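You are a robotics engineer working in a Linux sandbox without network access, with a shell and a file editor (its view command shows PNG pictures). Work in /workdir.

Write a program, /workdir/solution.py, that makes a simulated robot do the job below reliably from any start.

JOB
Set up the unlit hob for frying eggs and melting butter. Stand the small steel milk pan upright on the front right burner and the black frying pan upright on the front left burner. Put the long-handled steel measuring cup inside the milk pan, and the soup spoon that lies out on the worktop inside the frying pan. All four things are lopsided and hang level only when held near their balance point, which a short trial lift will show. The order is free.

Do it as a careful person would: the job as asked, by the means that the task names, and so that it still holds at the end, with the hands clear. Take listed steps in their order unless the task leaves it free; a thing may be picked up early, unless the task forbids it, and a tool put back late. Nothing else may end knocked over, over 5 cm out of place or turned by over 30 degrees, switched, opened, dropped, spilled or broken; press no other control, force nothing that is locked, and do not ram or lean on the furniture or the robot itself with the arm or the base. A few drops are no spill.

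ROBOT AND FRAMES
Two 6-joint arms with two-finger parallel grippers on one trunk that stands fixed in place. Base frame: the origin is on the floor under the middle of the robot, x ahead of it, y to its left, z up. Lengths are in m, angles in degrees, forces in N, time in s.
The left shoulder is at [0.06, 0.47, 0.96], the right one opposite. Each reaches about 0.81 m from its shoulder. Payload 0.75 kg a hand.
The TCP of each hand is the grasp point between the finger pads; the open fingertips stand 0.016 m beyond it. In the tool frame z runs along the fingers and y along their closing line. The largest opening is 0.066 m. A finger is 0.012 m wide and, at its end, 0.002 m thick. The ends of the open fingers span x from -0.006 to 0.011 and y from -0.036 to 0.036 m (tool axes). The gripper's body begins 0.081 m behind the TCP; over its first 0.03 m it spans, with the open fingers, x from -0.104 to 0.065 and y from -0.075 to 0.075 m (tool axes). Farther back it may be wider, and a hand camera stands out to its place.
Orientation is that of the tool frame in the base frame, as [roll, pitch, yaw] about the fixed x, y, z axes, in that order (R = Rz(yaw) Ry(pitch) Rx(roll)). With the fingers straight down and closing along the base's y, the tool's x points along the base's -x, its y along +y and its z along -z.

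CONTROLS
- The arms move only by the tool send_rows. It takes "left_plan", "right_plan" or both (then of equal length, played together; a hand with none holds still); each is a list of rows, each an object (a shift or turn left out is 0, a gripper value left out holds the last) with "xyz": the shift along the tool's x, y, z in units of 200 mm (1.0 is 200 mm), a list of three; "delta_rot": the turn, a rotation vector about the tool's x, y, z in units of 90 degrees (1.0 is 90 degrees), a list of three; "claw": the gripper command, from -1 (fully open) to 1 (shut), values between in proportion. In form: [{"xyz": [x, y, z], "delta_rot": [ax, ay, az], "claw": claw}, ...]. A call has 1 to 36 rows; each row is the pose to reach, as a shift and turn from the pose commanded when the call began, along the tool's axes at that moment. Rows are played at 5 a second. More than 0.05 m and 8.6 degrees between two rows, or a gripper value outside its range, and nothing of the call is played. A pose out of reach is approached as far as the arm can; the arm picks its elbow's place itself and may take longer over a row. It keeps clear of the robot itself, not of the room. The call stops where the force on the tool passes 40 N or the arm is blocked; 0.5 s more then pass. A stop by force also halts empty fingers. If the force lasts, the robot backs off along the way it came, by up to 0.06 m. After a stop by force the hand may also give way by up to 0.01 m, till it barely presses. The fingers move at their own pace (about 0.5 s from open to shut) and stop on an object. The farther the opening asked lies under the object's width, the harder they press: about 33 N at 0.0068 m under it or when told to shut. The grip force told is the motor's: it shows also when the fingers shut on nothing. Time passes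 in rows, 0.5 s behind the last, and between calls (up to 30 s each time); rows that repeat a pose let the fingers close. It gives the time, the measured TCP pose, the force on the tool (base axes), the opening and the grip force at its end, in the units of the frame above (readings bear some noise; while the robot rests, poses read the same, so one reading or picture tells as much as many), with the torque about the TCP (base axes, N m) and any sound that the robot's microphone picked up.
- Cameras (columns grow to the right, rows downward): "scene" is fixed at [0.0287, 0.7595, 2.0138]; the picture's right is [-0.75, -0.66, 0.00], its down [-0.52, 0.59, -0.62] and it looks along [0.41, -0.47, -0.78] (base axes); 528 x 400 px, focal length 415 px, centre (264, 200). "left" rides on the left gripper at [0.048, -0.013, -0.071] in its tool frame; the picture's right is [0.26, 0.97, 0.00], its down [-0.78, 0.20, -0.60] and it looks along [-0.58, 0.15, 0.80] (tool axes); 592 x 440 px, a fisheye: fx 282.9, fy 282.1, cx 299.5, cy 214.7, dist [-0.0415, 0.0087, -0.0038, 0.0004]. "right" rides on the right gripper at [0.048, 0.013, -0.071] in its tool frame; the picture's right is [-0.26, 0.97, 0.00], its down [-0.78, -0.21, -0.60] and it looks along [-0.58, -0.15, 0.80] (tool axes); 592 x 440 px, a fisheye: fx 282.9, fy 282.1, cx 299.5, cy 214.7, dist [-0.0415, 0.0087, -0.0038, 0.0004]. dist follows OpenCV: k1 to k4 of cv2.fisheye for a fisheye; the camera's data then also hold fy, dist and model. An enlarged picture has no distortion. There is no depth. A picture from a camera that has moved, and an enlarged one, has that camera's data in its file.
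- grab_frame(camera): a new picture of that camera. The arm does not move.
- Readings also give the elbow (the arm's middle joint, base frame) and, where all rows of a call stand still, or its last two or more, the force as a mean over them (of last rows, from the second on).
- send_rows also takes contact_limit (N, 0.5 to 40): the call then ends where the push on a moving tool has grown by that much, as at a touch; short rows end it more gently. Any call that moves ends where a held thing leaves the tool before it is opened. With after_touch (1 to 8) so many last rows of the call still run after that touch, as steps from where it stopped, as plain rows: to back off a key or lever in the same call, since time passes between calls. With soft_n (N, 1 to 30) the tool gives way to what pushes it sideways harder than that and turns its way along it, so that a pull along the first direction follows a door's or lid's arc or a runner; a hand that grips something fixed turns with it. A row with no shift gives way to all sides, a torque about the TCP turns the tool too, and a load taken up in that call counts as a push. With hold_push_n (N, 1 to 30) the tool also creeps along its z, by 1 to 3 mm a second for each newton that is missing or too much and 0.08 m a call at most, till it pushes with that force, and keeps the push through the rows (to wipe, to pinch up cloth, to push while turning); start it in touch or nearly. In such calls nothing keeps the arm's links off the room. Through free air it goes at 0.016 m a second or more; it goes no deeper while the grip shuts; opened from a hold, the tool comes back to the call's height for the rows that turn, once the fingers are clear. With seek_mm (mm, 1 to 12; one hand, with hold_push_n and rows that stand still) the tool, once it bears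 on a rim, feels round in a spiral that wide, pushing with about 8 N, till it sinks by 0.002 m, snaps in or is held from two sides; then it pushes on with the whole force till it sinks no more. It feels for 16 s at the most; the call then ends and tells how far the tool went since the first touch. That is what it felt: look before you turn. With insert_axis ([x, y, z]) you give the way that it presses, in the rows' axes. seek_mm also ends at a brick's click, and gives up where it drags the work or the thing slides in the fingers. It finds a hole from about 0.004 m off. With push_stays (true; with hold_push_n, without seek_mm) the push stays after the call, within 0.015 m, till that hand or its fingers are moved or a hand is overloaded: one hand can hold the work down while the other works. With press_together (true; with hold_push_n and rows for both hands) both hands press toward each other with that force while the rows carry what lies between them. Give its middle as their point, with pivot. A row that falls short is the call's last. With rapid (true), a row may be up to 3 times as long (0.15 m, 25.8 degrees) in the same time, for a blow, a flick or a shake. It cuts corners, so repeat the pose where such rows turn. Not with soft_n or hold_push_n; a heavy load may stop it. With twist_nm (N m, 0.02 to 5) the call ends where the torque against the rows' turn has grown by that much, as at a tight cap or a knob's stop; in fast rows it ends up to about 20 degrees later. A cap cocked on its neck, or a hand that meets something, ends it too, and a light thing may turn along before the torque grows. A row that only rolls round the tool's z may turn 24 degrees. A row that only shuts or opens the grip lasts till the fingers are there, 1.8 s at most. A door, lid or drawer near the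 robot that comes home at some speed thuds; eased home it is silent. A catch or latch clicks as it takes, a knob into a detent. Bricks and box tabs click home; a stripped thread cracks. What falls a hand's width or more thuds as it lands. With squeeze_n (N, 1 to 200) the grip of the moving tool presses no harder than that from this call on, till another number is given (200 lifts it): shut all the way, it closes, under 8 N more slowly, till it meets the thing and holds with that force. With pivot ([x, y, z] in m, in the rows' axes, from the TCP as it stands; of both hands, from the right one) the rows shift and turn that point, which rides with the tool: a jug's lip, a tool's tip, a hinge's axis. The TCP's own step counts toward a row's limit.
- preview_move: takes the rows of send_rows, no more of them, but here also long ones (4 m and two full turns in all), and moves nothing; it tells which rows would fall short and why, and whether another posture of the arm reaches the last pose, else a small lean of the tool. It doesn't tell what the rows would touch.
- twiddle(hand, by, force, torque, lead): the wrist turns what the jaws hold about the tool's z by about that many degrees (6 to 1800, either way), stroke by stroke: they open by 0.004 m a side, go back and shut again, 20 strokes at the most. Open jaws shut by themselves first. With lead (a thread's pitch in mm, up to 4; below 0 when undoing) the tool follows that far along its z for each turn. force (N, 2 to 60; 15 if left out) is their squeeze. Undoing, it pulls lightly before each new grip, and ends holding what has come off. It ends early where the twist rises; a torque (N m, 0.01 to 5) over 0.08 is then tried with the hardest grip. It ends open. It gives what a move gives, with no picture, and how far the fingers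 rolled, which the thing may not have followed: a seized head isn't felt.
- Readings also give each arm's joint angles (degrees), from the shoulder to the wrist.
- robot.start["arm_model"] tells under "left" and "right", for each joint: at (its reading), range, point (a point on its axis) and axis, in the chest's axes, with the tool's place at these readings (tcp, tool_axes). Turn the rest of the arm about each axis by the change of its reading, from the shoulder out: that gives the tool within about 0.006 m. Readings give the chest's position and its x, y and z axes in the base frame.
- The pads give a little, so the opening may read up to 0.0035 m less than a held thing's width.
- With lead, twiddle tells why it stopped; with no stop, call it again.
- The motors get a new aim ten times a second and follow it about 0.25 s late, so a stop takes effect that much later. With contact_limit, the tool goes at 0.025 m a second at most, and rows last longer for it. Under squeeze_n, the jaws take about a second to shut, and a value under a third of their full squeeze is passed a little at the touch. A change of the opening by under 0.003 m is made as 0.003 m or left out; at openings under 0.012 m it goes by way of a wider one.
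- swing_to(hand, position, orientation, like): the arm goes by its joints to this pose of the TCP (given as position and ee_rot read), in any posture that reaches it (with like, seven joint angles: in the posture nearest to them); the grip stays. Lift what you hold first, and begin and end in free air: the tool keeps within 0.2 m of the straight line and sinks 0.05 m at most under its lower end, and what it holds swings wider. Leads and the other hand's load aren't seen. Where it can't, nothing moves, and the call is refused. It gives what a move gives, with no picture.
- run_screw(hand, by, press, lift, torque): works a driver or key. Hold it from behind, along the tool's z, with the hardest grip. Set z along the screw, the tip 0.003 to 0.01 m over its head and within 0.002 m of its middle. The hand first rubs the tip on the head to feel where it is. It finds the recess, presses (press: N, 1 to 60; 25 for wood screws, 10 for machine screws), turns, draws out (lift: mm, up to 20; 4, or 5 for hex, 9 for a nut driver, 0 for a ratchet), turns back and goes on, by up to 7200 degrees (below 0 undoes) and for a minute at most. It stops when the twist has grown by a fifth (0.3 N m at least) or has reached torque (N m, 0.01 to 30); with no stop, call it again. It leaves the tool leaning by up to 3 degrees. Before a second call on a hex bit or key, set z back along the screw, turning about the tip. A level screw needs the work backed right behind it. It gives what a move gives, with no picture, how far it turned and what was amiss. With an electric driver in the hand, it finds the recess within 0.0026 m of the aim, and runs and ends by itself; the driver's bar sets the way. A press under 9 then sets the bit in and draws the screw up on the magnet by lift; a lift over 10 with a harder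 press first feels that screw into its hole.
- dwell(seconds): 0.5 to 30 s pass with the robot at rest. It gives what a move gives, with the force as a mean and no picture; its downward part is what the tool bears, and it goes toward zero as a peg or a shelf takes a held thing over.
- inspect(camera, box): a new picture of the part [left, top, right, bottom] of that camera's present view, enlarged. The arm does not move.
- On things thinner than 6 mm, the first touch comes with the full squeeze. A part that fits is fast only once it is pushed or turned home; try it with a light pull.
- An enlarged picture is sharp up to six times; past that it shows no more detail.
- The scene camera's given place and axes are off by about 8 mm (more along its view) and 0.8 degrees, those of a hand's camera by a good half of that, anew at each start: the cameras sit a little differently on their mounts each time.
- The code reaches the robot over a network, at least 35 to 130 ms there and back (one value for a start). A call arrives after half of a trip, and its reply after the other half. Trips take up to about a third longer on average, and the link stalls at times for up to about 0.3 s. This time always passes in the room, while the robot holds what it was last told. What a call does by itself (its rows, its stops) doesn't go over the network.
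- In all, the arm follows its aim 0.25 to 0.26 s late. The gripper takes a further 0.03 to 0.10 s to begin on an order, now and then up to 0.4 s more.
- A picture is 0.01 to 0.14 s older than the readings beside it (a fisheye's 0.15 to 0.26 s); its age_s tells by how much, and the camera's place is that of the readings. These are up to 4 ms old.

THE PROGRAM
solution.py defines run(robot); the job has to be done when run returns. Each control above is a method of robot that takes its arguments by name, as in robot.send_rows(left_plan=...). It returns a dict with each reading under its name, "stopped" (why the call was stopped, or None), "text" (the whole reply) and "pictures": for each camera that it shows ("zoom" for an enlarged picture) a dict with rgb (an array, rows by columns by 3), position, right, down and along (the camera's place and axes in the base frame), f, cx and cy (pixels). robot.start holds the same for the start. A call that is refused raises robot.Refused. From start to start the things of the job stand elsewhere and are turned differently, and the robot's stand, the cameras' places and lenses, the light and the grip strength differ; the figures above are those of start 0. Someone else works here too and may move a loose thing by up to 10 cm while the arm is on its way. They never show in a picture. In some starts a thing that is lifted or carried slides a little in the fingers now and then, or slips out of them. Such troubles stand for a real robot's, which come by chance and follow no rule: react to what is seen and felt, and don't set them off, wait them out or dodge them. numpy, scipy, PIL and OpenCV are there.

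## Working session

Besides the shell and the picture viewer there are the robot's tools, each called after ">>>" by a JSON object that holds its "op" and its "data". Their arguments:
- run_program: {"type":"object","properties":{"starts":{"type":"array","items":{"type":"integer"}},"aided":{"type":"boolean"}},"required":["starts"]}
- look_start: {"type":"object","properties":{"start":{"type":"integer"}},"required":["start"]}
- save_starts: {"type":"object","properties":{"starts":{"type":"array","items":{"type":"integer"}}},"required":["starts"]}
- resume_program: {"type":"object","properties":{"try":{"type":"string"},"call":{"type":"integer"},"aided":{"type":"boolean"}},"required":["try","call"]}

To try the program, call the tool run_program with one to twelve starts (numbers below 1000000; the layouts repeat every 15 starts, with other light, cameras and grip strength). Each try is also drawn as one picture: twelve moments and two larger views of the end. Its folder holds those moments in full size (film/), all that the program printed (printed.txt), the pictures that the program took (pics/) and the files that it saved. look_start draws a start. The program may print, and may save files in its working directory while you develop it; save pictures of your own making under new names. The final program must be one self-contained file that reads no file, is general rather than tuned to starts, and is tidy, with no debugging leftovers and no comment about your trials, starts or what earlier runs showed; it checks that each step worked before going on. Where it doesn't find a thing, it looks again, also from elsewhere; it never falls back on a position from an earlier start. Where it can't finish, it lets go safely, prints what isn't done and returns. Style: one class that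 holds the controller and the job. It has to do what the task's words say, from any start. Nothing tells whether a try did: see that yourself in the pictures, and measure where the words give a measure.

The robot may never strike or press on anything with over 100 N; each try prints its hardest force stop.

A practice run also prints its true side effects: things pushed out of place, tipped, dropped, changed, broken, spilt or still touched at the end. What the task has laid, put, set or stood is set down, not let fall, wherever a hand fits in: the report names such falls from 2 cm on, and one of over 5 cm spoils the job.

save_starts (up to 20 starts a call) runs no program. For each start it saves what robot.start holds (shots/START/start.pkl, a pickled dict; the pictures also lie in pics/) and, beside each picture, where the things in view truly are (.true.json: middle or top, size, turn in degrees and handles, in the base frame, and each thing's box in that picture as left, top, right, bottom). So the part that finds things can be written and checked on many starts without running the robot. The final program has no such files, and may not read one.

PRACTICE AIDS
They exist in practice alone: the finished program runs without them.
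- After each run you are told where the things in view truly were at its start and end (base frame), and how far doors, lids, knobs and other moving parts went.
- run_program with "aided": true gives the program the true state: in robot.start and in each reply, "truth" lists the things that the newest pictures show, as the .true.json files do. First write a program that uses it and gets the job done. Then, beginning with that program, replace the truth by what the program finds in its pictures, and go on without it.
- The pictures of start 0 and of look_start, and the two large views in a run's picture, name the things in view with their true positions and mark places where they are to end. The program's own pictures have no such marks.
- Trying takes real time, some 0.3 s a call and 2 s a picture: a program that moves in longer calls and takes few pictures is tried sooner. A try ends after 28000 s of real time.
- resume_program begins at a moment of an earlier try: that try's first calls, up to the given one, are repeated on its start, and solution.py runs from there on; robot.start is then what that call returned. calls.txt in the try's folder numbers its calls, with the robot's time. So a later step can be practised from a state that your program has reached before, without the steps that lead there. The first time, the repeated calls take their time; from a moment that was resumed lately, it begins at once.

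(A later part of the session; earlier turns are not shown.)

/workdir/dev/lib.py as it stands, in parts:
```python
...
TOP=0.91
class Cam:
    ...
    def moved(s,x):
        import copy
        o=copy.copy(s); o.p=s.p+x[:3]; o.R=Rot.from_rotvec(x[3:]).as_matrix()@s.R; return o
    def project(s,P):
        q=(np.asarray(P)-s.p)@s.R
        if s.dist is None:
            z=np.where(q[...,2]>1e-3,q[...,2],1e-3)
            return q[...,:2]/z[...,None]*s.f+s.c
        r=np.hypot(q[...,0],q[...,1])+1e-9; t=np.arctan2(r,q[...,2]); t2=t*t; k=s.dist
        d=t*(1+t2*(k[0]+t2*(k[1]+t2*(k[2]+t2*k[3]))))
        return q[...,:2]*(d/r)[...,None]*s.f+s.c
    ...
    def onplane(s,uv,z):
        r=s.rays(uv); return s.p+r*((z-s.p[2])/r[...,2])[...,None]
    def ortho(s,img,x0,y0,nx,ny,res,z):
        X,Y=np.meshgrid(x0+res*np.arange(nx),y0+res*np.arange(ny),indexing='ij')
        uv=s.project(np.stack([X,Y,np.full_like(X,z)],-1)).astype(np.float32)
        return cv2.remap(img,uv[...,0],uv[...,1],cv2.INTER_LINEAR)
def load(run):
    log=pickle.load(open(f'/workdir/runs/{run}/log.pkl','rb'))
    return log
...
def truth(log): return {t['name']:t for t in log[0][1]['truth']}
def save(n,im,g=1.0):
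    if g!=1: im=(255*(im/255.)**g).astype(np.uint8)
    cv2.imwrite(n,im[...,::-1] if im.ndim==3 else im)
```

View /tmp/a.png

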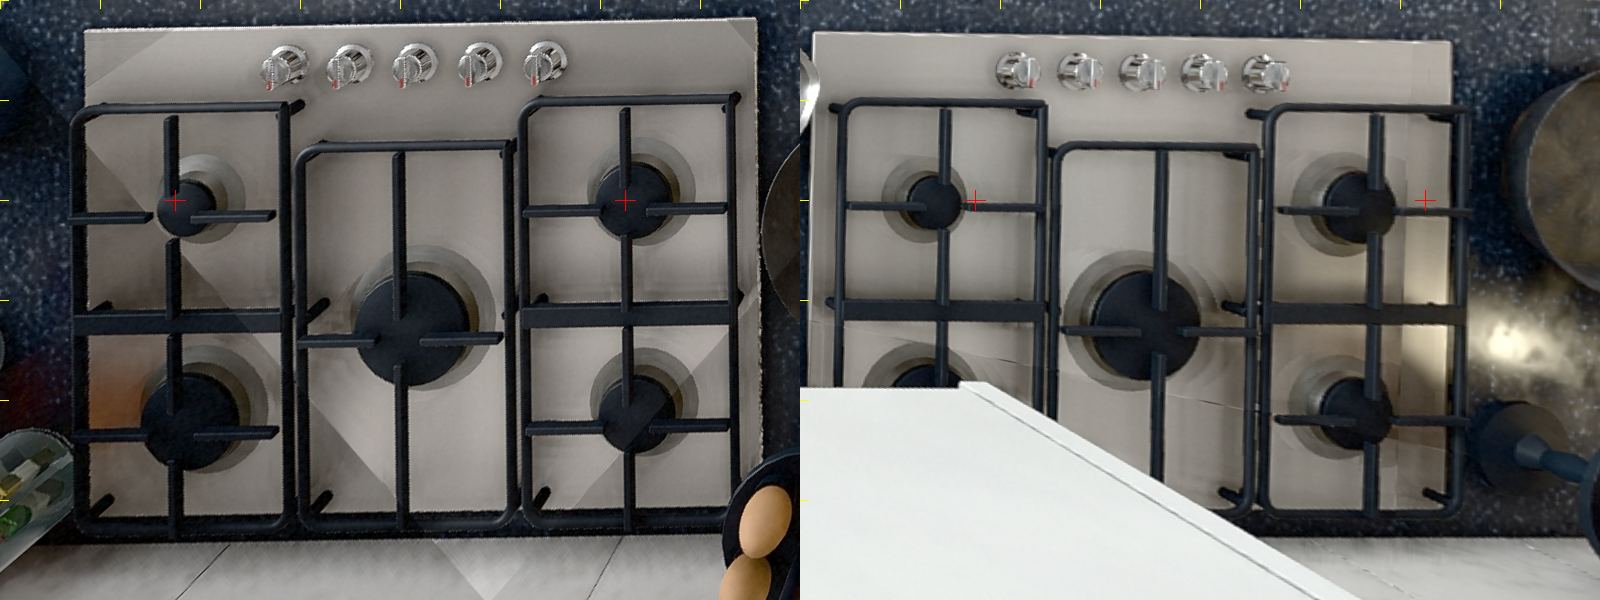

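```bash
cd /workdir/dev; cat > hob.py <<'E'
from lib import *
def seg(a,b,step=0.012):
    a=np.array(a,float);b=np.array(b,float); n=max(2,int(round(np.linalg.norm(b-a)/step)))
    return a,b,n
P0=dict(yi=0.122,yo=0.330,xf=-0.106,xb=0.31,zf=0.948,za=0.952,xm=0.129,xbb=0.218,xmf=-0.067,ym=0.105,px=-0.175,py=0.335,pz=0.919,xc=0.105,zc=0.948,rf=0.0045,ra=0.0045)
def model(p):
    L=[]  # a,b,n,radius
    for s in (-1,1):
        L+=[((p['xf'],s*0.145,p['zf']),(p['xf'],s*0.305,p['zf']),12,p['rf'])]
        for y in (p['yi'],p['yo']):
            L+=[((-0.08,s*y,p['zf']),(-0.02,s*y,p['zf']),5,p['rf']),((0.02,s*y,p['zf']),(0.08,s*y,p['zf']),5,p['rf']),((0.14,s*y,p['zf']),(0.2,s*y,p['zf']),5,p['rf'])] if y==p['yo'] else []
        L+=[((-0.09,s*p['yi'],p['zf']),(-0.07,s*p['yi'],p['zf']),3,p['rf'])]
        for x in (0,p['xbb']):
            L+=[((x,s*0.135,p['za']),(x,s*0.175,p['za']),5,p['ra']),((x,s*0.275,p['za']),(x,s*0.315,p['za']),5,p['ra'])]
            L+=[((x-0.09,s*0.225,p['za']),(x-0.05,s*0.225,p['za']),5,p['ra']),((x+0.05,s*0.225,p['za']),(x+0.085,s*0.225,p['za']),5,p['ra'])]
        L+=[((p['xm'],s*0.07,p['za']),(p['xm'],s*0.095,p['za']),3,p['ra'])]
        L+=[((-0.165,s*p['py'],p['pz']),(-0.12,s*p['py'],p['pz']),6,0)]
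    L+=[((p['xmf'],-0.08,p['zf']),(p['xmf'],0.08,p['zf']),12,p['rf']),((-0.05,0,p['za']),(0.05,0,p['za']),8,p['ra']),((0.2,0,p['za']),(0.28,0,p['za']),6,p['ra'])]
    L+=[((p['px'],-0.32,p['pz']),(p['px'],0.32,p['pz']),40,0)]
    P=[];T=[];R=[]
    for a,b,n,r in L:
        a=np.array(a);b=np.array(b); t=(b-a)/np.linalg.norm(b-a)
        for sg in ((-1,1) if r else (0,)):
            P.append(np.linspace(a,b,n)); T.append(np.tile(t,(n,1))); R.append(np.full(n,r*sg))
    return np.vstack(P),np.vstack(T),np.concatenate(R)
def silhouette(cam,P,T,R):
    side=np.cross(T,P-cam.p); side/=np.linalg.norm(side,axis=1,keepdims=True)
    Q=P+side*R[:,None]
    uv=cam.project(Q); n=cam.project(Q+side*1e-4*np.where(R<0,-1,1)[:,None])-uv
    t=cam.project(Q+T*1e-4)-uv; t/=np.linalg.norm(t,axis=1,keepdims=True)
    nn=np.stack([-t[:,1],t[:,0]],1); nn*=np.sign((nn*n).sum(1))[:,None]
    return uv,nn
def search(g,uv,n,reach,signed):
    s=np.arange(-reach-1,reach+1.01,0.5); t=np.stack([n[:,1],-n[:,0]],1)
    pr=0
    for k in (-2,-1,0,1,2):
        q=uv[:,None]+n[:,None]*s[None,:,None]+k*t[:,None]
        pr=pr+ndi.map_coordinates(g,[q[...,1],q[...,0]],order=1,mode='nearest')/5
    d=(pr[:,2:]-pr[:,:-2]); s=s[1:-1]
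    d=np.where(signed[:,None],d,np.abs(d))
    w=d*np.exp(-0.5*(s/reach)**2)
    i=np.clip(w.argmax(1),1,len(s)-2); k=np.arange(len(i))
    a,b,c=d[k,i-1],d[k,i],d[k,i+1]
    off=np.clip(0.5*(a-c)/np.minimum(a-2*b+c,-1e-6),-1,1)*0.5
    return uv+n*(s[i]+off)[:,None],b
def full(log):
    tiles=[r['pictures']['zoom'] for t,r in log if t=='tile']
    big=np.zeros((1200,1584,3),np.uint8)
    for t in tiles:
        x=792-t['cx']; y=600-t['cy']
        M=np.float32([[1,0,x],[0,1,y]])
        w=cv2.warpAffine(t['rgb'],M,(1584,1200),borderMode=cv2.BORDER_REPLICATE)
        big[int(y):int(y)+401,int(x):int(x)+528]=w[int(y):int(y)+401,int(x):int(x)+528]
    p=dict(tiles[0]); p['rgb']=big
    return Cam(p)
if __name__=='__main__':
    runs=['003_start0','003_start12','003_start4']
    cams=[];org=[];G=[];X=[]
    for run in runs:
        log=load(run); c=full(log); T=truth(log); b=T['front left burner']['top']; o=np.array([b[0],b[1]-0.225,0])
        g=cv2.GaussianBlur(np.sqrt(c.rgb.astype(np.float32).mean(2)/255),(0,0),0.7)
        cams.append(c);org.append(o);G.append(g)
        P,Tt,R=model(P0); P=P[R!=0]
        gb=cv2.GaussianBlur(g,(0,0),2)-cv2.GaussianBlur(g,(0,0),8)
        best=[]
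        for a in np.radians(np.arange(-2,2.1,0.5)):
          for sc in (0.96,0.98,1,1.02,1.04):
            Q=P*[sc,sc,1]@Rot.from_rotvec([0,0,a]).as_matrix().T+o
            D=np.array([(x,y,0) for x in np.arange(-.06,.06,.004) for y in np.arange(-.06,.06,.004)])
            uv=c.project(Q[None]+D[:,None]); v=ndi.map_coordinates(gb,[uv[...,1],uv[...,0]],order=0).mean(1)
            best.append((v.min(),a,sc,Q+D[v.argmin()]))
        v,a,sc,Q=min(best,key=lambda t:t[0]); uv=c.project(Q)
        x=least_squares(lambda x:np.r_[(c.moved(x).project(P+o)-uv).ravel(),x[:3]/0.01*5,x[3:]/0.015*5],np.zeros(6)).x
        print(run,v,a,sc,x); X.append(x)
    keys=[k for k in P0 if k not in('ym','xc','zc','za')]
    z=np.r_[np.concatenate(X),[P0[k] for k in keys]]
    def unpack(z): 
        p=dict(P0); p.update(zip(keys,z[18:])); return z[:18].reshape(3,6),p
    for reach in (6,4,3,2,2):
        X,p=unpack(z); P,Tt,R=model(p); obs=[]
        for c,o,g,x in zip(cams,org,G,X):
            uv,n=silhouette(c.moved(x),P+o,Tt,R); q,w=search(g,uv,n,reach,R!=0); obs.append((q,n,w>0.04))
        def res(z):
            X,p=unpack(z); P,Tt,R=model(p)
            return np.concatenate([(((silhouette(c.moved(x),P+o,Tt,R)[0]-q)*n).sum(1))*w for c,o,x,(q,n,w) in zip(cams,org,X,obs)])
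        r=least_squares(res,z,loss='cauchy',f_scale=0.5,x_scale=0.001); z=r.x
        print(reach,np.median(np.abs(r.fun[r.fun!=0])),[o[2].mean() for o in obs])
    X,p=unpack(z); print({k:round(float(v),4) for k,v in p.items()}); print(np.round(X[:,:3]*1000,1),np.round(np.degrees(X[:,3:]),2))
    pickle.dump((dict(zip(runs,X)),p),open('hobfit.pkl','wb'))
    out=[]
    for c,o,x in zip(cams,org,X):
        c=c.moved(x); P,Tt,R=model(p); uv,n=silhouette(c,P+o,Tt,R); im=cv2.resize(c.rgb,None,fx=2,fy=2,interpolation=cv2.INTER_CUBIC)
        for u in uv: cv2.circle(im,tuple(np.round((u+.5)*2-.5).astype(int)),1,(0,255,0),-1)
        m=(uv.mean(0)*2).astype(int); out.append(im[m[1]-450:m[1]+450,m[0]-300:m[0]+300])
    save('/tmp/a.png',np.hstack(out),0.7)
E
python3 hob.py
```

```text
003_start0 -0.1356872 0.017453292519943295 1 [ 6.84680020e-05  9.31551236e-03  9.21476620e-04  1.05911891e-03
 -2.93934799e-04 -1.67949344e-02]
003_start12 -0.11819418 -0.017453292519943295 0.96 [-0.00242842 -0.00223666  0.03108804  0.00620835 -0.00212227  0.01813142]
003_start4 -0.12094975 0.0 1 [-0.0117843   0.00048939  0.00018396 -0.00047692  0.00319917 -0.00083194]
6 0.17468551221259293 [np.float64(0.9772727272727273), np.float64(0.8409090909090909), np.float64(0.8661616161616161)]
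4 0.17233028685236243 [np.float64(0.9722222222222222), np.float64(0.8611111111111112), np.float64(0.8484848484848485)]
3 0.1641466260133816 [np.float64(0.9696969696969697), np.float64(0.8409090909090909), np.float64(0.8181818181818182)]
2 0.15944106171986522 [np.float64(0.9646464646464646), np.float64(0.8207070707070707), np.float64(0.8181818181818182)]
2 0.1557820572206627 [np.float64(0.9646464646464646), np.float64(0.8207070707070707), np.float64(0.8181818181818182)]
{'yi': 0.1194, 'yo': 0.3265, 'xf': -0.1047, 'xb': 1039.8975, 'zf': 0.9433, 'za': 0.952, 'xm': 0.1251, 'xbb': 0.2151, 'xmf': -0.0627, 'ym': 0.105, 'px': -0.1749, 'py': 0.3449, 'pz': 0.9172, 'xc': 0.105, 'zc': 0.948, 'rf': 0.0046, 'ra': 0.0052}
[[ 6.1  2.4 -3. ]
 [ 0.6 -5.8  1.3]
 [ 3.3 -1.8 -3.9]] [[ 0.16  0.21 -0.88]
 [ 1.32 -0.    0.93]
 [-0.05  0.54 -0.32]]
```

View /tmp/a.png

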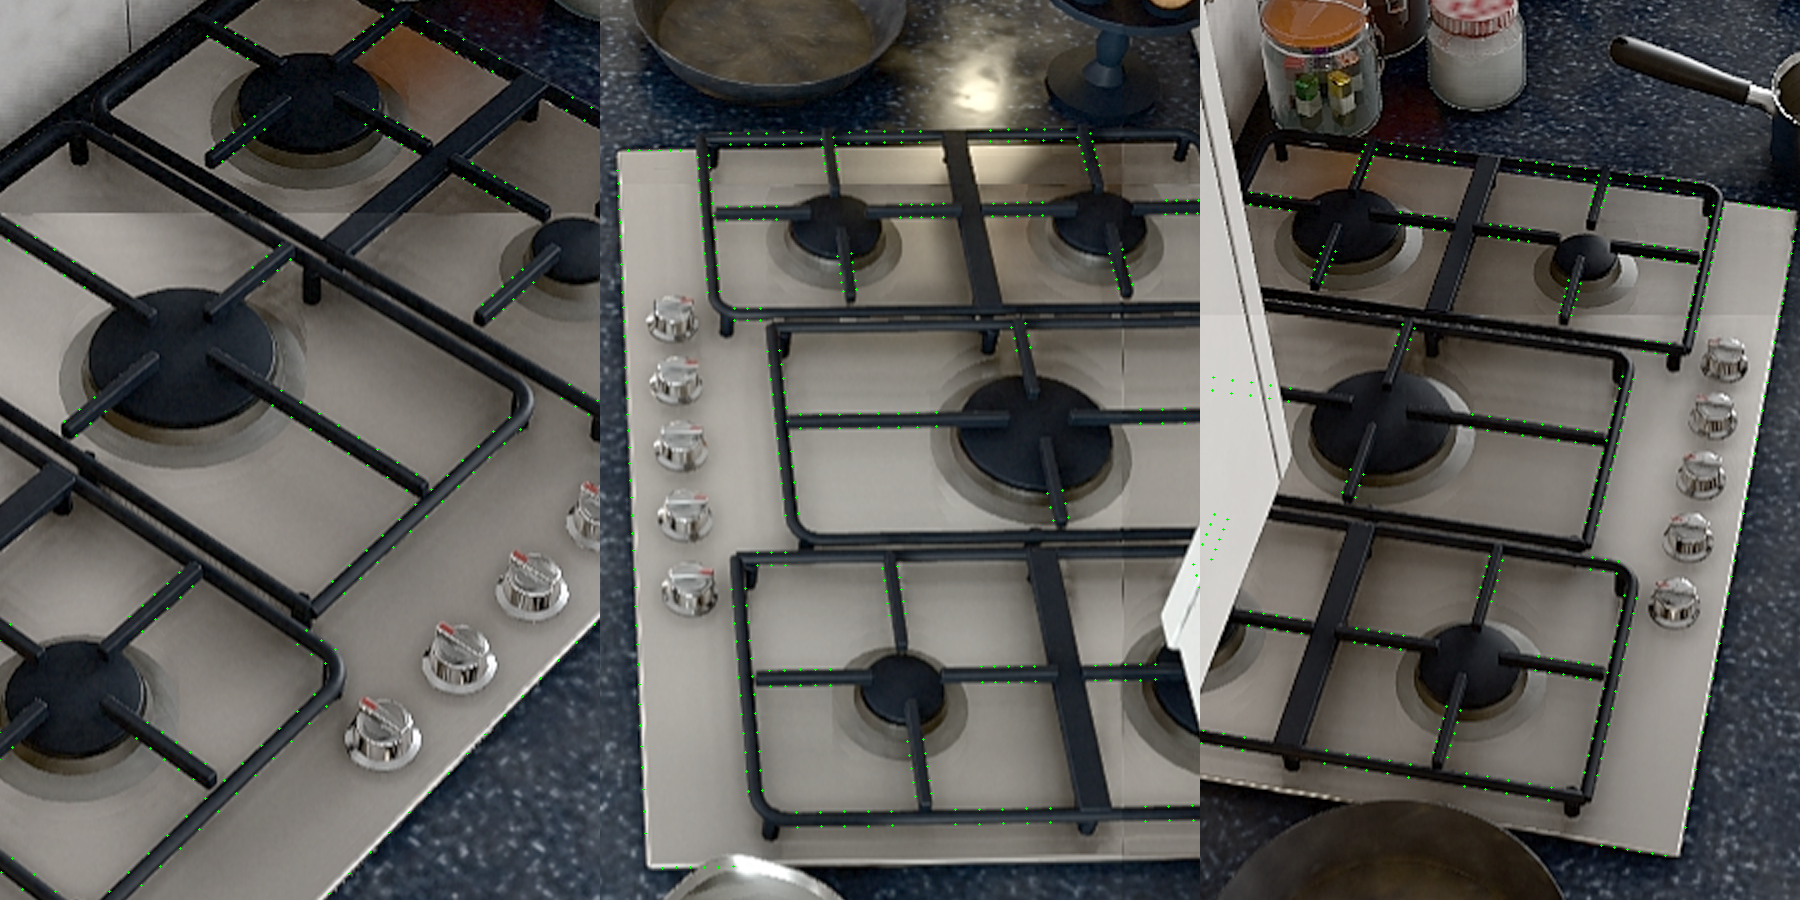

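```bash
cd /workdir/dev; cat > reg.py <<'E'
from lib import *
from hob import full
import time
RES=0.0015; X0,Y0,NX,NY=0.15,-1.15,560,1540
def speckle(cam,x0,y0,nx,ny):
    g=np.log(cam.rgb.astype(np.float32).mean(2)+12)
    o=cam.ortho(g,x0-RES/4,y0-RES/4,nx*2,ny*2,RES/2,TOP)
    o=cv2.resize(o,(ny,nx),interpolation=cv2.INTER_AREA)
    d=cv2.GaussianBlur(o,(0,0),1.0)-cv2.GaussianBlur(o,(0,0),3.0)
    return d/np.sqrt(cv2.GaussianBlur(d*d,(0,0),5)+0.015**2)
def register(cam,M,dbg=None):
    x=np.zeros(6); H=14
    for reach,step in ((36,16),(6,14),(3,14)):
        c=cam.moved(x)
        ctr=c.onplane(np.array([296,130.]),TOP); n=360
        i0=int((ctr[0]-X0)/RES)-n//2; j0=int((ctr[1]-Y0)/RES)-n//2
        S=speckle(c,X0+i0*RES,Y0+j0*RES,n,n)
        uv=[];P=[];D=[]
        for i in range(H,n-H,step):
            for j in range(H,n-H,step):
                I,J=i+i0,j+j0; m=H+reach
                if I<m or J<m or I+m>=NX or J+m>=NY: continue
                p=np.array([X0+I*RES,Y0+J*RES,TOP]); u=c.project(p)
                if not(5<u[0]<587 and 5<u[1]<435) or (c.p[2]-TOP)/np.linalg.norm(p-c.p)<0.4: continue
                r=cv2.matchTemplate(M[I-m:I+m+1,J-m:J+m+1],S[i-H:i+H+1,j-H:j+H+1],cv2.TM_CCOEFF_NORMED)
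                _,v,_,(b,a)=cv2.minMaxLoc(r)
                if v<0.45 or min(a,b)==0 or max(a,b)==2*reach: continue
                da=0.5*(r[a-1,b]-r[a+1,b])/(r[a-1,b]-2*v+r[a+1,b]); db=0.5*(r[a,b-1]-r[a,b+1])/(r[a,b-1]-2*v+r[a,b+1])
                uv.append(u); P.append(p+RES*np.array([a+da-reach,b+db-reach,0])); D.append(p)
        uv=np.array(uv);P=np.array(P);D=np.array(D)
        if len(P)<6: return None
        if reach>10:
            A,inl=cv2.estimateAffine2D(D[:,:2]*1000,P[:,:2]*1000,ransacReprojThreshold=4,maxIters=5000)
            inl=inl.ravel()>0; n0=(len(P),inl.sum()); uv=uv[inl];P=P[inl]
        r=least_squares(lambda x:np.r_[(cam.moved(x).project(P)-uv).ravel(),x[:3]/0.02*0.5,x[3:]/0.06*0.5],x,loss='cauchy',f_scale=0.7)
        x=r.x
    e=np.linalg.norm(r.fun[:-6].reshape(-1,2),axis=1)
    if dbg: save(dbg,np.clip(128+60*np.hstack([S,M[max(i0,0):max(i0,0)+n,j0:j0+n]]),0,255).astype(np.uint8))
    return x,n0,len(P),(e<1).sum(),np.median(e)
if __name__=='__main__':
    X,p=pickle.load(open('hobfit.pkl','rb')); out={}
    for run in X:
        log=load(run); sc=full(log).moved(X[run]); M=speckle(sc,X0,Y0,NX,NY); print(run); out[run]=[]
        for k,(t,r) in enumerate(log):
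            if t!='pic': continue
            pose=log[k-1][1]; hand,pp,o=pose['cmd']; cam=Cam(r['pictures'][hand]); t0=time.time()
            R=register(cam,M)
            if R is None: print(hand,pp,'fail'); continue
            x=R[0]; tcp=np.array(pose[hand+'_position']); c=cam.moved(x); tt=c.p+c.R@cam.R.T@(tcp-cam.p)
            out[run].append((hand,k,x,R[3]))
            print(hand[0],pp,np.round(o).astype(int),'dTCP',np.round((tt-tcp)*1000,1),'rot',np.round(np.degrees(x[3:]),1),R[1][0],R[1][1],R[2],R[3],round(R[4],2),round(time.time()-t0,1))
    pickle.dump(out,open('reg.pkl','wb'))
E
python3 reg.py
```

```text
003_start0
l [0.3, 0.45, 1.12] [180   0 180] dTCP [-0.8 -0.2  6.3] rot [ 2.7 -0.5 -0.6] 186 91 168 157 0.21 0.3
l [0.3, 0.65, 1.12] [180   0 180] dTCP [-4.  -2.3  7.1] rot [ 2.5  1.7 -0.6] 211 93 148 146 0.17 0.3
l [0.4, 0.6, 1.05] [180   0 180] dTCP [-3.3 -2.2  6.1] rot [ 2.8  0.7 -1.1] 215 92 179 173 0.16 0.3
l [0.4, 0.6, 1.05] [-180    0 -100] dTCP [ 1.7 -2.   5.9] rot [ 3.   0.8 -1.1] 162 64 114 106 0.15 0.3
l [0.4, 0.6, 1.05] [180   0 100] dTCP [-4.1  2.7  6.1] rot [ 2.7  0.9 -1.1] 206 88 181 170 0.17 0.3
l [0.42, 0.55, 1.05] [-145    0  -90] dTCP [ 0.1 -4.9  5. ] rot [ 3.3  1.  -1.4] 200 72 179 137 0.35 0.3
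l [0.42, 0.55, 1.05] [145   0  90] dTCP [-5.6  0.3  2.8] rot [ 3.   1.  -1.6] 173 89 177 147 0.4 0.3
l [0.42, 0.55, 1.05] [180  30 180] dTCP [-5.6 -4.   2.5] rot [ 2.9  0.4 -1.5] 183 77 183 167 0.18 0.3
l [0.5, 0.45, 1.05] [180   0 180] dTCP [-0.3 -3.4  5.2] rot [ 2.7  0.1 -1. ] 197 80 183 139 0.62 0.3
l [0.45, 0.4, 1.05] [180 -20 180] dTCP [ 1.2 -3.2  4.7] rot [ 2.6 -0.4 -0.9] 199 87 176 141 0.24 0.3
l [0.45, 0.25, 1.05] [180   0 180] dTCP [-0.1 -4.3  4.8] rot [ 2.2 -1.7 -1. ] 181 58 131 116 0.2 0.3
l [0.5, 0.22, 1.05] [180  20 180] dTCP [-1.1 -6.2  7.7] rot [ 1.8 -1.8 -0.9] 151 26 44 41 0.16 0.3
l [0.3, 0.45, 1.12] [180   0 180] dTCP [-0.9 -0.1  6.5] rot [ 2.6 -0.5 -0.6] 196 93 179 165 0.22 0.3
r [0.3, -0.45, 1.12] [180   0 180] dTCP [ 1.  -0.4  2.3] rot [-0.4 -1.1 -0.5] 165 69 103 99 0.18 0.3
r [0.3, -0.65, 1.12] [180   0 180] dTCP [ 0.7 -2.5  2.3] rot [-1.1 -0.9 -0.4] 158 88 129 115 0.27 0.3
r [0.4, -0.6, 1.05] [180   0 180] dTCP [ 0.1 -1.9  2.3] rot [-0.8 -1.2 -0.5] 162 104 148 145 0.12 0.3
r [0.4, -0.6, 1.05] [-180    0 -100] dTCP [ 0.7 -1.8  3.3] rot [-0.4 -1.2 -0.5] 109 69 100 99 0.13 0.3
r [0.4, -0.6, 1.05] [180   0 100] dTCP [-0.1 -2.   2.1] rot [-0.7 -0.7 -0.5] 128 73 101 96 0.12 0.3
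r [0.42, -0.55, 1.05] [-145    0  -90] dTCP [-1.5 -2.1  4.2] rot [-0.1 -1.2 -0.6] 113 72 118 115 0.12 0.3
r [0.42, -0.55, 1.05] [145   0  90] dTCP [-2.3 -2.4  3.3] rot [-0.4 -0.6 -0.8] 167 121 157 149 0.17 0.3
r [0.42, -0.55, 1.05] [180  30 180] dTCP [-2.3 -2.5  3.4] rot [-0.5 -1.2 -0.8] 124 84 134 132 0.14 0.3
r [0.5, -0.45, 1.05] [180   0 180] dTCP [ 1.2 -1.1  3.1] rot [-0.4 -1.1 -0.5] 162 86 128 112 0.14 0.3
r [0.45, -0.4, 1.05] [180 -20 180] dTCP [ 1.4 -0.7  1.3] rot [-0.4 -1.2 -0.4] 154 86 134 112 0.22 0.3
r [0.45, -0.25, 1.05] [180   0 180] dTCP [0.2 0.3 2.7] rot [-0.  -1.1 -0.5] 188 89 143 126 0.22 0.3
r [0.5, -0.22, 1.05] [180  20 180] dTCP [-1.   0.4  4.4] rot [ 0.4 -1.  -0.4] 149 41 57 52 0.25 0.3
r [0.3, -0.45, 1.12] [180   0 180] dTCP [ 0.8 -0.3  2.1] rot [-0.4 -1.2 -0.5] 153 70 114 96 0.2 0.3
003_start12
l [0.3, 0.45, 1.12] [180   0 180] dTCP [-1.3 -0.1 -3.9] rot [-1.4  0.   0.5] 198 128 142 121 0.18 0.3
l [0.3, 0.65, 1.12] [180   0 180] dTCP [-1.   2.4 -4.4] rot [-0.6 -1.2  0.5] 184 104 162 142 0.23 0.3
l [0.4, 0.6, 1.05] [180   0 180] dTCP [-1.6  1.7 -4.7] rot [-1.  -1.1  0.9] 137 74 132 119 0.26 0.3
l [0.4, 0.6, 1.05] [-180    0 -100] dTCP [-0.5 -1.6 -4.2] rot [-1.4 -0.7  1. ] 129 86 111 97 0.24 0.3
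l [0.4, 0.6, 1.05] [180   0 100] dTCP [ 2.4  2.7 -4.6] rot [-0.9 -1.2  0.9] 131 76 96 93 0.2 0.3
l [0.42, 0.55, 1.05] [-145    0  -90] dTCP [ 2.2 -0.3 -2.3] rot [-1.6 -0.8  1.1] 165 98 142 131 0.23 0.3
l [0.42, 0.55, 1.05] [145   0  90] dTCP [ 4.3  4.3 -0.7] rot [-1.3 -1.3  1.2] 151 69 83 83 0.13 0.3
l [0.42, 0.55, 1.05] [180  30 180] dTCP [  3.2   6.2 -10.7] rot [-0.5 -1.7  1.2] 132 81 113 57 0.97 0.3
l [0.5, 0.45, 1.05] [180   0 180] dTCP [ -2.9   7.  -10.1] rot [-1.3 -1.1  0.8] 146 72 88 51 0.81 0.3
l [0.45, 0.4, 1.05] [180 -20 180] dTCP [-3.4  1.4 -4.6] rot [-1.4  0.1  0.7] 210 101 136 124 0.16 0.3
l [0.45, 0.25, 1.05] [180   0 180] dTCP [-3.9  0.7 -4.2] rot [-1.5  0.2  0.8] 184 75 119 100 0.33 0.3
l [0.5, 0.22, 1.05] [180  20 180] dTCP [  1.1   2.7 -10. ] rot [-1.   1.1  1.3] 167 28 47 28 0.57 0.3
l [0.3, 0.45, 1.12] [180   0 180] dTCP [-1.6 -0.4 -4. ] rot [-1.3 -0.1  0.6] 196 110 142 123 0.17 0.3
r [0.3, -0.45, 1.12] [180   0 180] dTCP [-6.5  5.4  9.3] rot [ 3.2  0.1 -0.8] 176 54 117 102 0.18 0.3
r [0.3, -0.65, 1.12] [180   0 180] dTCP [-2.5  3.3  8.3] rot [ 2.  -2.1 -0.9] 227 98 180 163 0.15 0.3
r [0.4, -0.6, 1.05] [180   0 180] dTCP [-4.1  3.   8.2] rot [ 2.6 -1.4 -1.5] 152 80 152 148 0.14 0.3
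r [0.4, -0.6, 1.05] [-180    0 -100] dTCP [-0.2 -4.2  8.6] rot [ 2.8 -1.3 -1.6] 136 55 107 94 0.27 0.3
r [0.4, -0.6, 1.05] [180   0 100] dTCP [2.9 7.1 8.9] rot [ 3.  -0.9 -1.6] 117 67 117 110 0.16 0.3
r [0.42, -0.55, 1.05] [-145    0  -90] dTCP [-3.5 -8.   8. ] rot [ 3.3 -1.5 -2. ] 116 23 61 51 0.18 0.3
r [0.42, -0.55, 1.05] [145   0  90] dTCP [-0.6  3.8 11.3] rot [ 3.3 -0.8 -2. ] 130 65 126 121 0.16 0.3
r [0.42, -0.55, 1.05] [180  30 180] dTCP [-7.2  0.7  6.3] rot [ 3.  -1.2 -2.1] 83 38 85 70 0.21 0.3
r [0.5, -0.45, 1.05] [180   0 180] dTCP [-6.1  2.1  9. ] rot [ 3.4  0.  -1.3] 142 55 114 98 0.19 0.3
r [0.45, -0.4, 1.05] [180 -20 180] dTCP [-3.6  2.4 10.4] rot [ 3.1  0.3 -1.1] 191 71 157 139 0.19 0.3
r [0.45, -0.25, 1.05] [180   0 180] dTCP [-7.5  2.4  9.8] rot [ 3.1  1.6 -1.3] 172 44 98 81 0.36 0.3
r [0.5, -0.22, 1.05] [180  20 180] dTCP [-10.9  46.   -4.6] rot [ 0.7  4.1 -2.4] 157 14 28 11 1.32 0.3
r [0.3, -0.45, 1.12] [180   0 180] dTCP [-6.3  5.3  9.2] rot [ 3.2  0.  -0.8] 170 55 135 117 0.17 0.3
003_start4
l [0.3, 0.45, 1.12] [180   0 180] dTCP [ 2.3 -0.1  7.7] rot [-0.   1.9  1.8] 213 162 242 192 0.46 0.3
l [0.3, 0.65, 1.12] [180   0 180] dTCP [-0.3 -1.7  7. ] rot [-1.3  0.7  2. ] 224 166 262 254 0.13 0.3
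l [0.4, 0.6, 1.05] [180   0 180] dTCP [-0.4 -1.2  7.2] rot [-0.9  0.9  2. ] 186 135 219 205 0.16 0.3
l [0.4, 0.6, 1.05] [-180    0 -100] dTCP [ 0.7 -1.7  7.3] rot [-0.4  1.1  2. ] 167 129 193 185 0.11 0.3
l [0.4, 0.6, 1.05] [180   0 100] dTCP [ 1.1 -1.5  7.4] rot [-0.6  1.8  1.9] 176 114 195 183 0.4 0.3
l [0.42, 0.55, 1.05] [-145    0  -90] dTCP [-2.4 -2.2  3.6] rot [-1.4  1.1  1.6] 188 123 203 184 0.13 0.3
l [0.42, 0.55, 1.05] [145   0  90] dTCP [-2.4 -2.5  3.4] rot [-1.2  1.7  1.1] 151 94 153 128 0.46 0.3
l [0.42, 0.55, 1.05] [180  30 180] dTCP [-3.3 -1.6  3.1] rot [-1.6  0.9  1.4] 159 118 174 131 0.25 0.3
l [0.5, 0.45, 1.05] [180   0 180] dTCP [ 0.5 -4.4  5.3] rot [0.9 1.3 2. ] 164 89 162 85 0.91 0.3
l [0.45, 0.4, 1.05] [180 -20 180] dTCP [ 5.2 -1.6  6.8] rot [1.  2.1 1.7] 201 125 214 107 1.0 0.3
l [0.45, 0.25, 1.05] [180   0 180] dTCP [ 4.2 -0.4  4.7] rot [0.8 2.6 1.7] 177 51 99 35 1.29 0.3
l [0.5, 0.22, 1.05] [180  20 180] dTCP [-3.2  2.6 -2.3] rot [ 0.2 -0.8  2. ] 139 34 57 31 0.92 0.3
l [0.3, 0.45, 1.12] [180   0 180] dTCP [2.4 0.2 7.9] rot [-0.   1.9  1.9] 205 156 235 188 0.44 0.3
r [0.3, -0.45, 1.12] [180   0 180] dTCP [-4.3  0.8  2.5] rot [-0.7 -1.   3.7] 142 86 125 113 0.19 0.3
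r [0.3, -0.65, 1.12] [180   0 180] dTCP [-5.2 -1.7  3.3] rot [-0.6 -0.4  3.7] 129 102 135 135 0.12 0.3
r [0.4, -0.6, 1.05] [180   0 180] dTCP [-4.6 -0.5  3.9] rot [-0.7 -0.5  3.8] 167 113 160 159 0.17 0.3
r [0.4, -0.6, 1.05] [-180    0 -100] dTCP [-2.3 -5.8  4.2] rot [-0.8 -0.3  3.8] 141 95 131 129 0.12 0.3
r [0.4, -0.6, 1.05] [180   0 100] dTCP [0.3 2.4 3.2] rot [-0.8 -0.6  3.9] 128 99 143 137 0.12 0.3
r [0.42, -0.55, 1.05] [-145    0  -90] dTCP [-4.  -5.7  3.4] rot [-2.8 -0.2  3.1] 135 67 104 100 0.13 0.3
r [0.42, -0.55, 1.05] [145   0  90] dTCP [-1.9  3.2  4.3] rot [-2.9 -0.6  3. ] 165 81 163 156 0.13 0.3
r [0.42, -0.55, 1.05] [180  30 180] dTCP [-7.  -0.4  1.7] rot [-2.4 -0.6  3.3] 163 87 172 171 0.13 0.3
r [0.5, -0.45, 1.05] [180   0 180] dTCP [-3.6  0.8  3.8] rot [-0.6 -0.8  3.7] 173 80 120 114 0.18 0.3
r [0.45, -0.4, 1.05] [180 -20 180] dTCP [-1.7  1.5  3.4] rot [ 0.4 -0.8  3.3] 171 68 111 91 0.37 0.3
r [0.45, -0.25, 1.05] [180   0 180] dTCP [-3.1  1.3  4.5] rot [-0.  -0.9  3.7] 163 38 58 42 0.27 0.3
r [0.5, -0.22, 1.05] [180  20 180] dTCP [-8.1 -1.6  9.9] rot [ 0.2 -1.4  4.3] 181 41 61 54 0.4 0.3
r [0.3, -0.45, 1.12] [180   0 180] dTCP [-4.2  0.9  2.9] rot [-0.7 -1.   3.7] 144 90 120 115 0.19 0.3
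```

```bash
cd /workdir/dev; cat > kin.py <<'E'
from lib import *
def pose(r,hand):
    return np.array(r[hand+'_position']),Rot.from_euler('xyz',r[hand+'_ee_rot'],degrees=True).as_matrix()
def axes(am,q):
    R=np.eye(3);t=np.array([0,0,0.96]);A=[];Pt=[]
    for at,p,a,qq in zip(am['at'],am['point'],am['axis'],q):
        a=np.array(a);p=np.array(p)
        if not a.any(): continue
        A.append(R@a);Pt.append(R@p+t)
        Q=Rot.from_rotvec(a/np.linalg.norm(a)*np.radians(qq-at)).as_matrix()
        t=t+R@(p-Q@p);R=R@Q
    return np.array(A),np.array(Pt),R@np.array(am['tcp'])+t
if __name__=='__main__':
  regs=pickle.load(open('reg.pkl','rb')); res_all={}
  for run in regs:
    log=load(run)
    for hand in('left','right'):
        am=log[0][1]['arm_model'][hand]; D=[]
        for h,k,x,n in regs[run]:
            if h!=hand or n<100: continue
            r=log[k-1][1]; cam=Cam(log[k][1]['pictures'][hand]); p,R=pose(r,hand); A,Pt,tcp=axes(am,r[hand+'_joint angles'])
            D.append((p,R,A,Pt,cam,x))
        def res(z):
            out=[]
            for p,R,A,Pt,cam,x in D:
                w=A.T@z[:6]; d=np.cross(A,cam.p-Pt).T@z[:6]+R@z[6:9]+z[12:15]; w=w+R@z[9:12]
                out+= [(d-x[:3])/0.001,(w-x[3:])/np.radians(0.2)]
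            return np.r_[np.concatenate(out),z[:6]/np.radians(2.5),z[6:9]/0.005,z[9:12]/np.radians(0.5),z[12:15]/0.002]
        r=least_squares(res,np.zeros(15),loss='soft_l1'); z=r.x; e=r.fun[:-15].reshape(-1,6)
        print(run,hand,len(D),'dq',np.round(np.degrees(z[:6]),1),'mount',np.round(z[6:9]*1000,1),np.round(np.degrees(z[9:12]),2),'base',np.round(z[12:]*1000,1),'rms mm',np.round(e[:,:3].std(0),1),'deg',np.round(e[:,3:].std(0)*.2,2))
        res_all[run,hand]=z
  pickle.dump(res_all,open('kin.pkl','wb'))
  out=[]
  for run in regs:
    log=load(run); row=[]
    for hand in('left','right'):
        z=res_all[run,hand]
        ks=[k for k,(t,r) in enumerate(log) if t=='pic' and hand in r['pictures']]
        im=np.mean([log[k][1]['pictures'][hand]['rgb'] for k in ks],0).astype(np.uint8)
        k=ks[0]; cam=Cam(log[k][1]['pictures'][hand]); p,R=pose(log[k-1][1],hand); c=cam.moved(np.r_[R@z[6:9],R@z[9:12]])
        im=cv2.resize(im,None,fx=2,fy=2,interpolation=cv2.INTER_CUBIC)
        for cc,col in((cam,(255,0,0)),(c,(0,255,0))):
            for y in(-0.033,0.033):
                for x in (-0.006,0.006):
                    u=cc.project(p+R@[x,y,0.016]); cv2.circle(im,tuple(np.round((u+.5)*2-.5).astype(int)),2,col,-1)
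        row.append(im[200:520,250:950])
    out.append(np.hstack(row))
  save('/tmp/a.png',np.vstack(out),0.6)
E
python3 kin.py
```

```text
003_start0 left 12 dq [ 0.8  0.  -0.  -3.  -0.1 -0.3] mount [ 2.6 -2.7 -5. ] [ 0.11 -0.1   0.03] base [ 0.6 -4.2  0.7] rms mm [0.7 0.4 0.6] deg [0.14 0.2  0.05]
003_start0 right 8 dq [ 0.  -0.2  0.4 -0.1 -1.3  0.5] mount [ 0.3  0.  -2.8] [ 0.32 -0.15  0.02] base [-1.7 -0.5  0.5] rms mm [0.4 0.3 0.3] deg [0.04 0.08 0.03]
003_start12 left 7 dq [-0.6  0.2  0.1  1.6 -0.8  0.2] mount [2.9 0.7 3. ] [-0.25  0.25 -0.02] base [-1.4  1.5  0. ] rms mm [0.7 0.3 0.4] deg [0.05 0.18 0.03]
003_start12 right 7 dq [-1.2 -0.  -0.4  3.4  0.3  0.2] mount [ 5.6  2.  -6. ] [0.38 0.01 0.  ] base [-0.5 -2.5  0.2] rms mm [0.3 0.4 0.4] deg [0.14 0.07 0.01]
003_start4 left 10 dq [-0.2  0.7 -0.3 -0.   1.2  1.6] mount [ 0.3  0.6 -9. ] [ 0.27 -0.09 -0.06] base [ 3.5 -2.4  0.4] rms mm [1.2 0.8 0.6] deg [0.16 0.4  0.11]
003_start4 right 10 dq [ 0.3 -0.   0.1 -0.7 -0.8 -3.4] mount [ 4.4  1.  -3.7] [-0.13 -0.09 -0.09] base [-2.3 -0.2  0.2] rms mm [0.3 0.6 0.6] deg [0.15 0.08 0.04]
```

View /tmp/a.png

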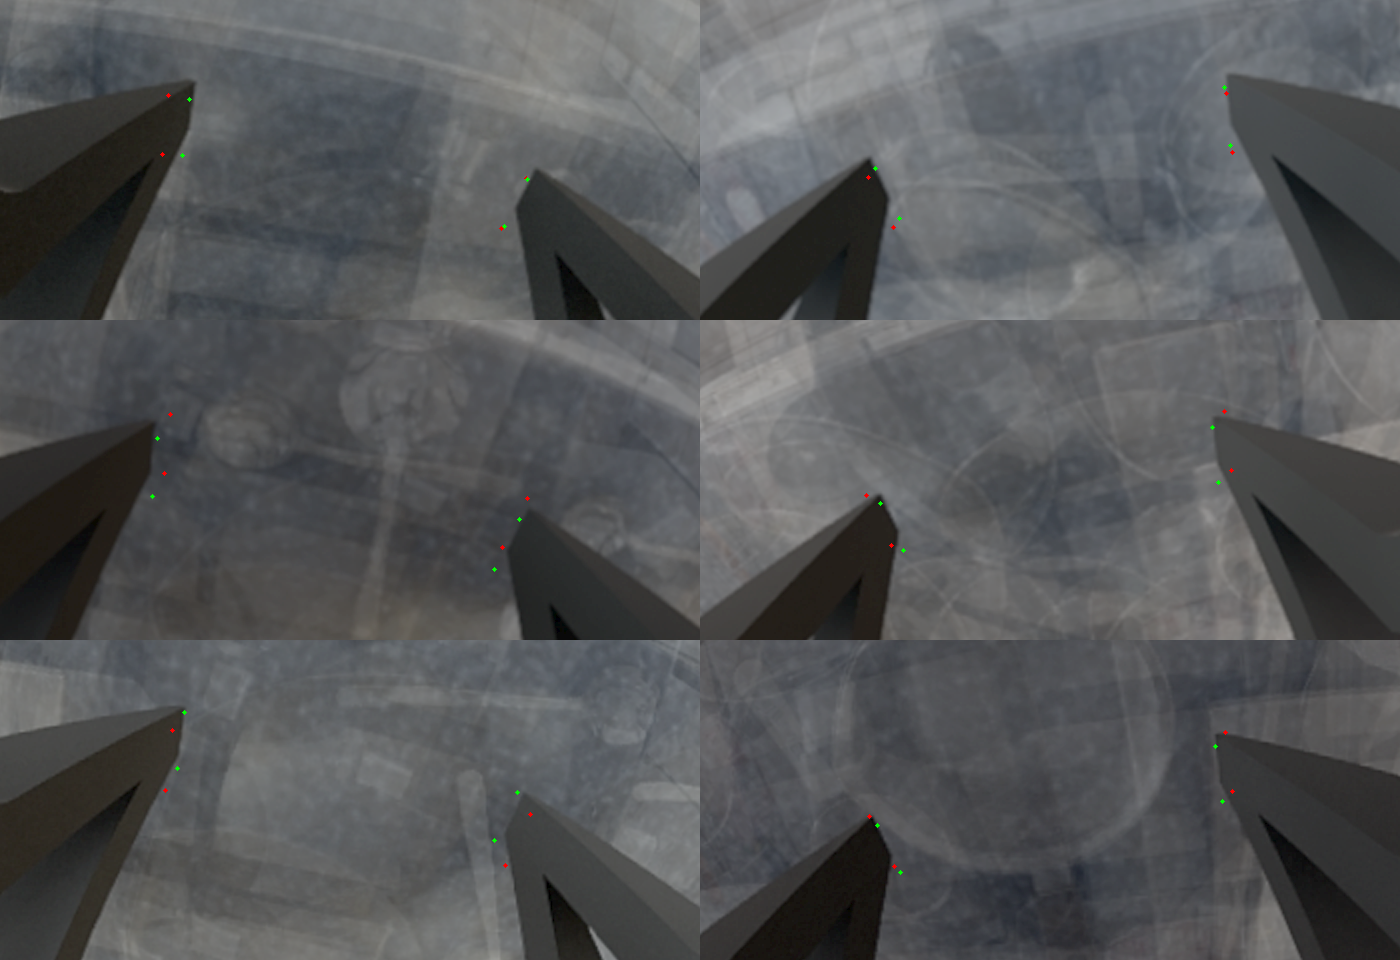

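```bash
cd /workdir/dev; cat > objv.py <<'E'
from lib import *
from hob import full
from kin import pose,axes
X,_=pickle.load(open('hobfit.pkl','rb')); KIN=pickle.load(open('kin.pkl','rb'))
OFF={'frying pan':(-0.0775,0),'milk pan':(-0.075,0.0035),'measuring cup':(-0.0435,0),'soup spoon':(0,0)}
def frame(t):
    a=np.radians(t['yaw']); R=Rot.from_rotvec([0,0,a]).as_matrix(); o=np.array([*t['centre'][:2],TOP])+R@[*OFF[t['name']],0]
    return o,R
def views(run):
    log=load(run); T=truth(log); V=[(full(log).moved(X[run]),T,'scene')]
    for k,(t,r) in enumerate(log):
        if t!='pic': continue
        pr=log[k-1][1]; hand=pr['cmd'][0]; cam=Cam(r['pictures'][hand]); p,R=pose(pr,hand); A,Pt,_=axes(log[0][1]['arm_model'][hand],pr[hand+'_joint angles']); z=KIN[run,hand]
        w=A.T@z[:6]; d=np.cross(A,cam.p-Pt).T@z[:6]+R@z[6:9]+z[12:15]; w=w+R@z[9:12]
        V.append((cam.moved(np.r_[d,w]),{t['name']:t for t in r['truth']},hand))
    return V
if __name__=='__main__':
    import sys
    name=sys.argv[1]; z=float(sys.argv[2]); x0,x1,y1=map(float,sys.argv[3:6]); res=float(sys.argv[6]); N=int(sys.argv[7]); cols=int(sys.argv[8])
    out=[]
    for run in X:
        for c,T,h in views(run):
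            if name not in T: continue
            o,R=frame(T[name]); xs=np.arange(x0,x1,res); ys=np.arange(y1,-y1,-res)
            A,B=np.meshgrid(xs,ys); P=o+np.stack([A,B,np.full_like(A,z)],-1)@R.T; uv=c.project(P).astype(np.float32)
            im=cv2.remap(c.rgb,uv[...,0],uv[...,1],cv2.INTER_CUBIC); cl=R.T@(c.p-o)
            ins=((uv[...,0]>0)&(uv[...,0]<c.rgb.shape[1])&(uv[...,1]>0)&(uv[...,1]<c.rgb.shape[0])&((uv[...,1]<170)|(abs(uv[...,0]-296)<85)|(h=='scene'))).mean()
            for x in np.arange(np.ceil(x0/0.02)*0.02,x1,0.02): cv2.line(im,(int((x-x0)/res),0),(int((x-x0)/res),12 if abs(x)<1e-6 else 5),(255,255,0))
            cv2.putText(im,str(np.round(cl,2)),(0,im.shape[0]-5),0,0.45,(0,255,0))
            out.append((ins+0.02*(h=='scene'),im))
    out=[im for s,im in sorted(out,key=lambda t:-t[0])[:N]]
    save('/tmp/a.png',np.vstack([np.hstack(out[i:i+cols]) for i in range(0,N,cols)]),0.7)
E
python3 objv.py 'soup spoon' 0.009 -0.1 0.1 0.04 0.0004 15 3
```

```text
(no output)
```

View /tmp/a.png

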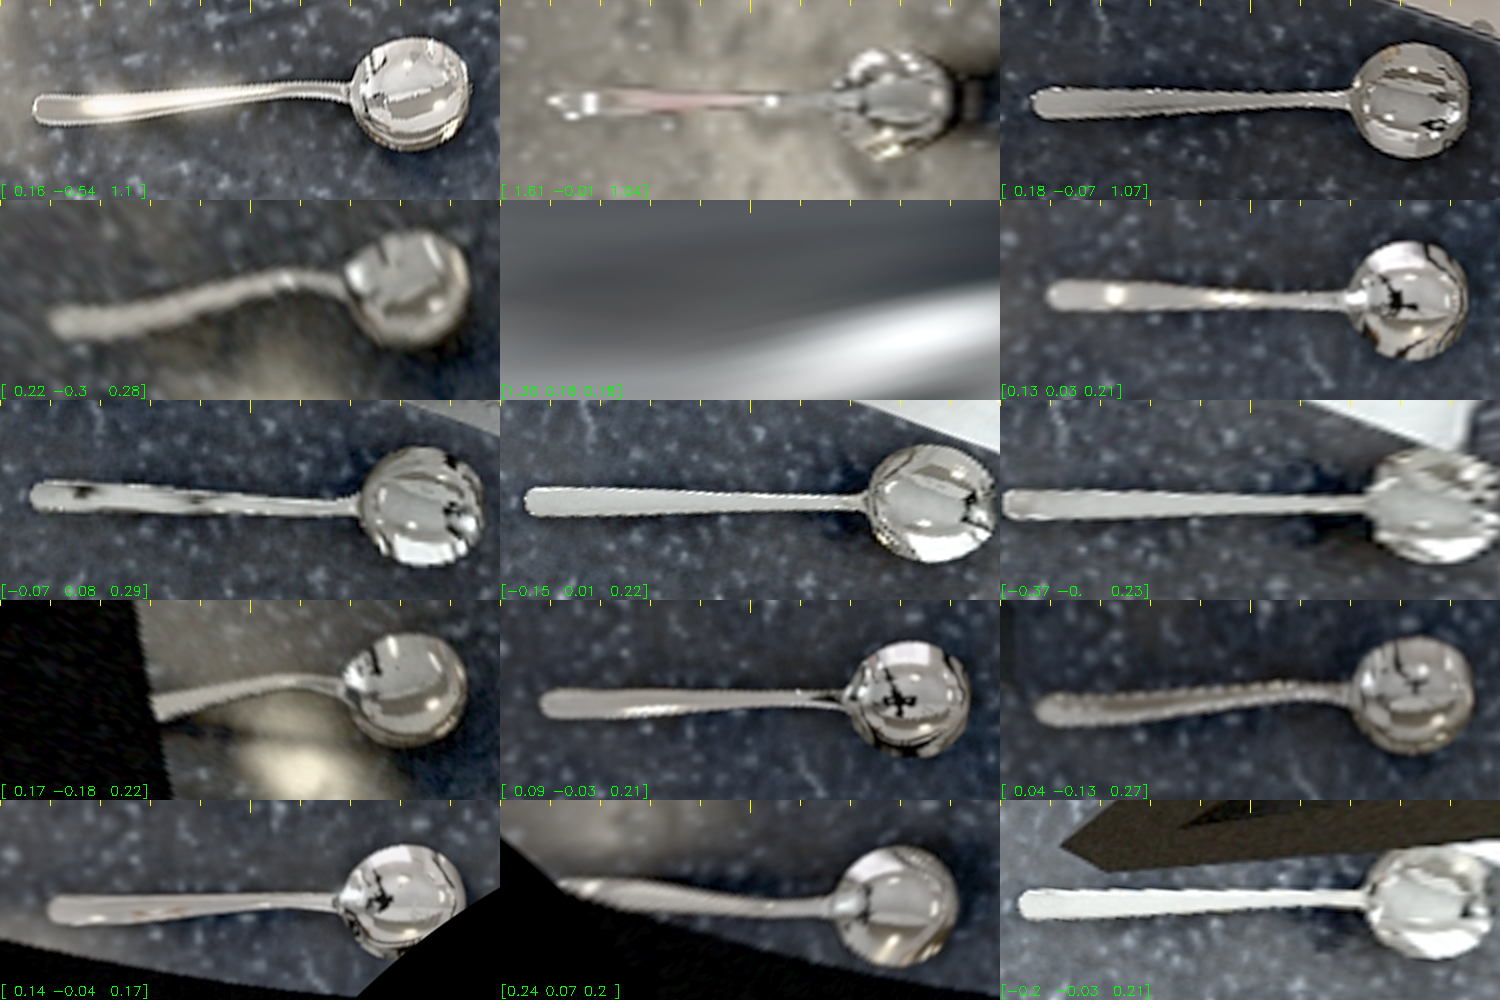

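```bash
cd /workdir/dev; python3 objv.py 'measuring cup' 0.05 -0.06 0.14 0.06 0.0005 8 4; cp /tmp/a.png /tmp/c1.png; python3 objv.py 'milk pan' 0.07 -0.09 0.23 0.1 0.0008 8 4; cp /tmp/a.png /tmp/c2.png; python3 objv.py 'frying pan' 0.046 -0.14 0.30 0.14 0.0011 8 4; python3 -c "
import cv2,numpy as np
I=[cv2.imread(f) for f in ['/tmp/c1.png','/tmp/c2.png','/tmp/a.png']]
cv2.imwrite('/tmp/b.png',np.vstack([i[:,:1590] for i in I]))"
```

```text
(no output)
```

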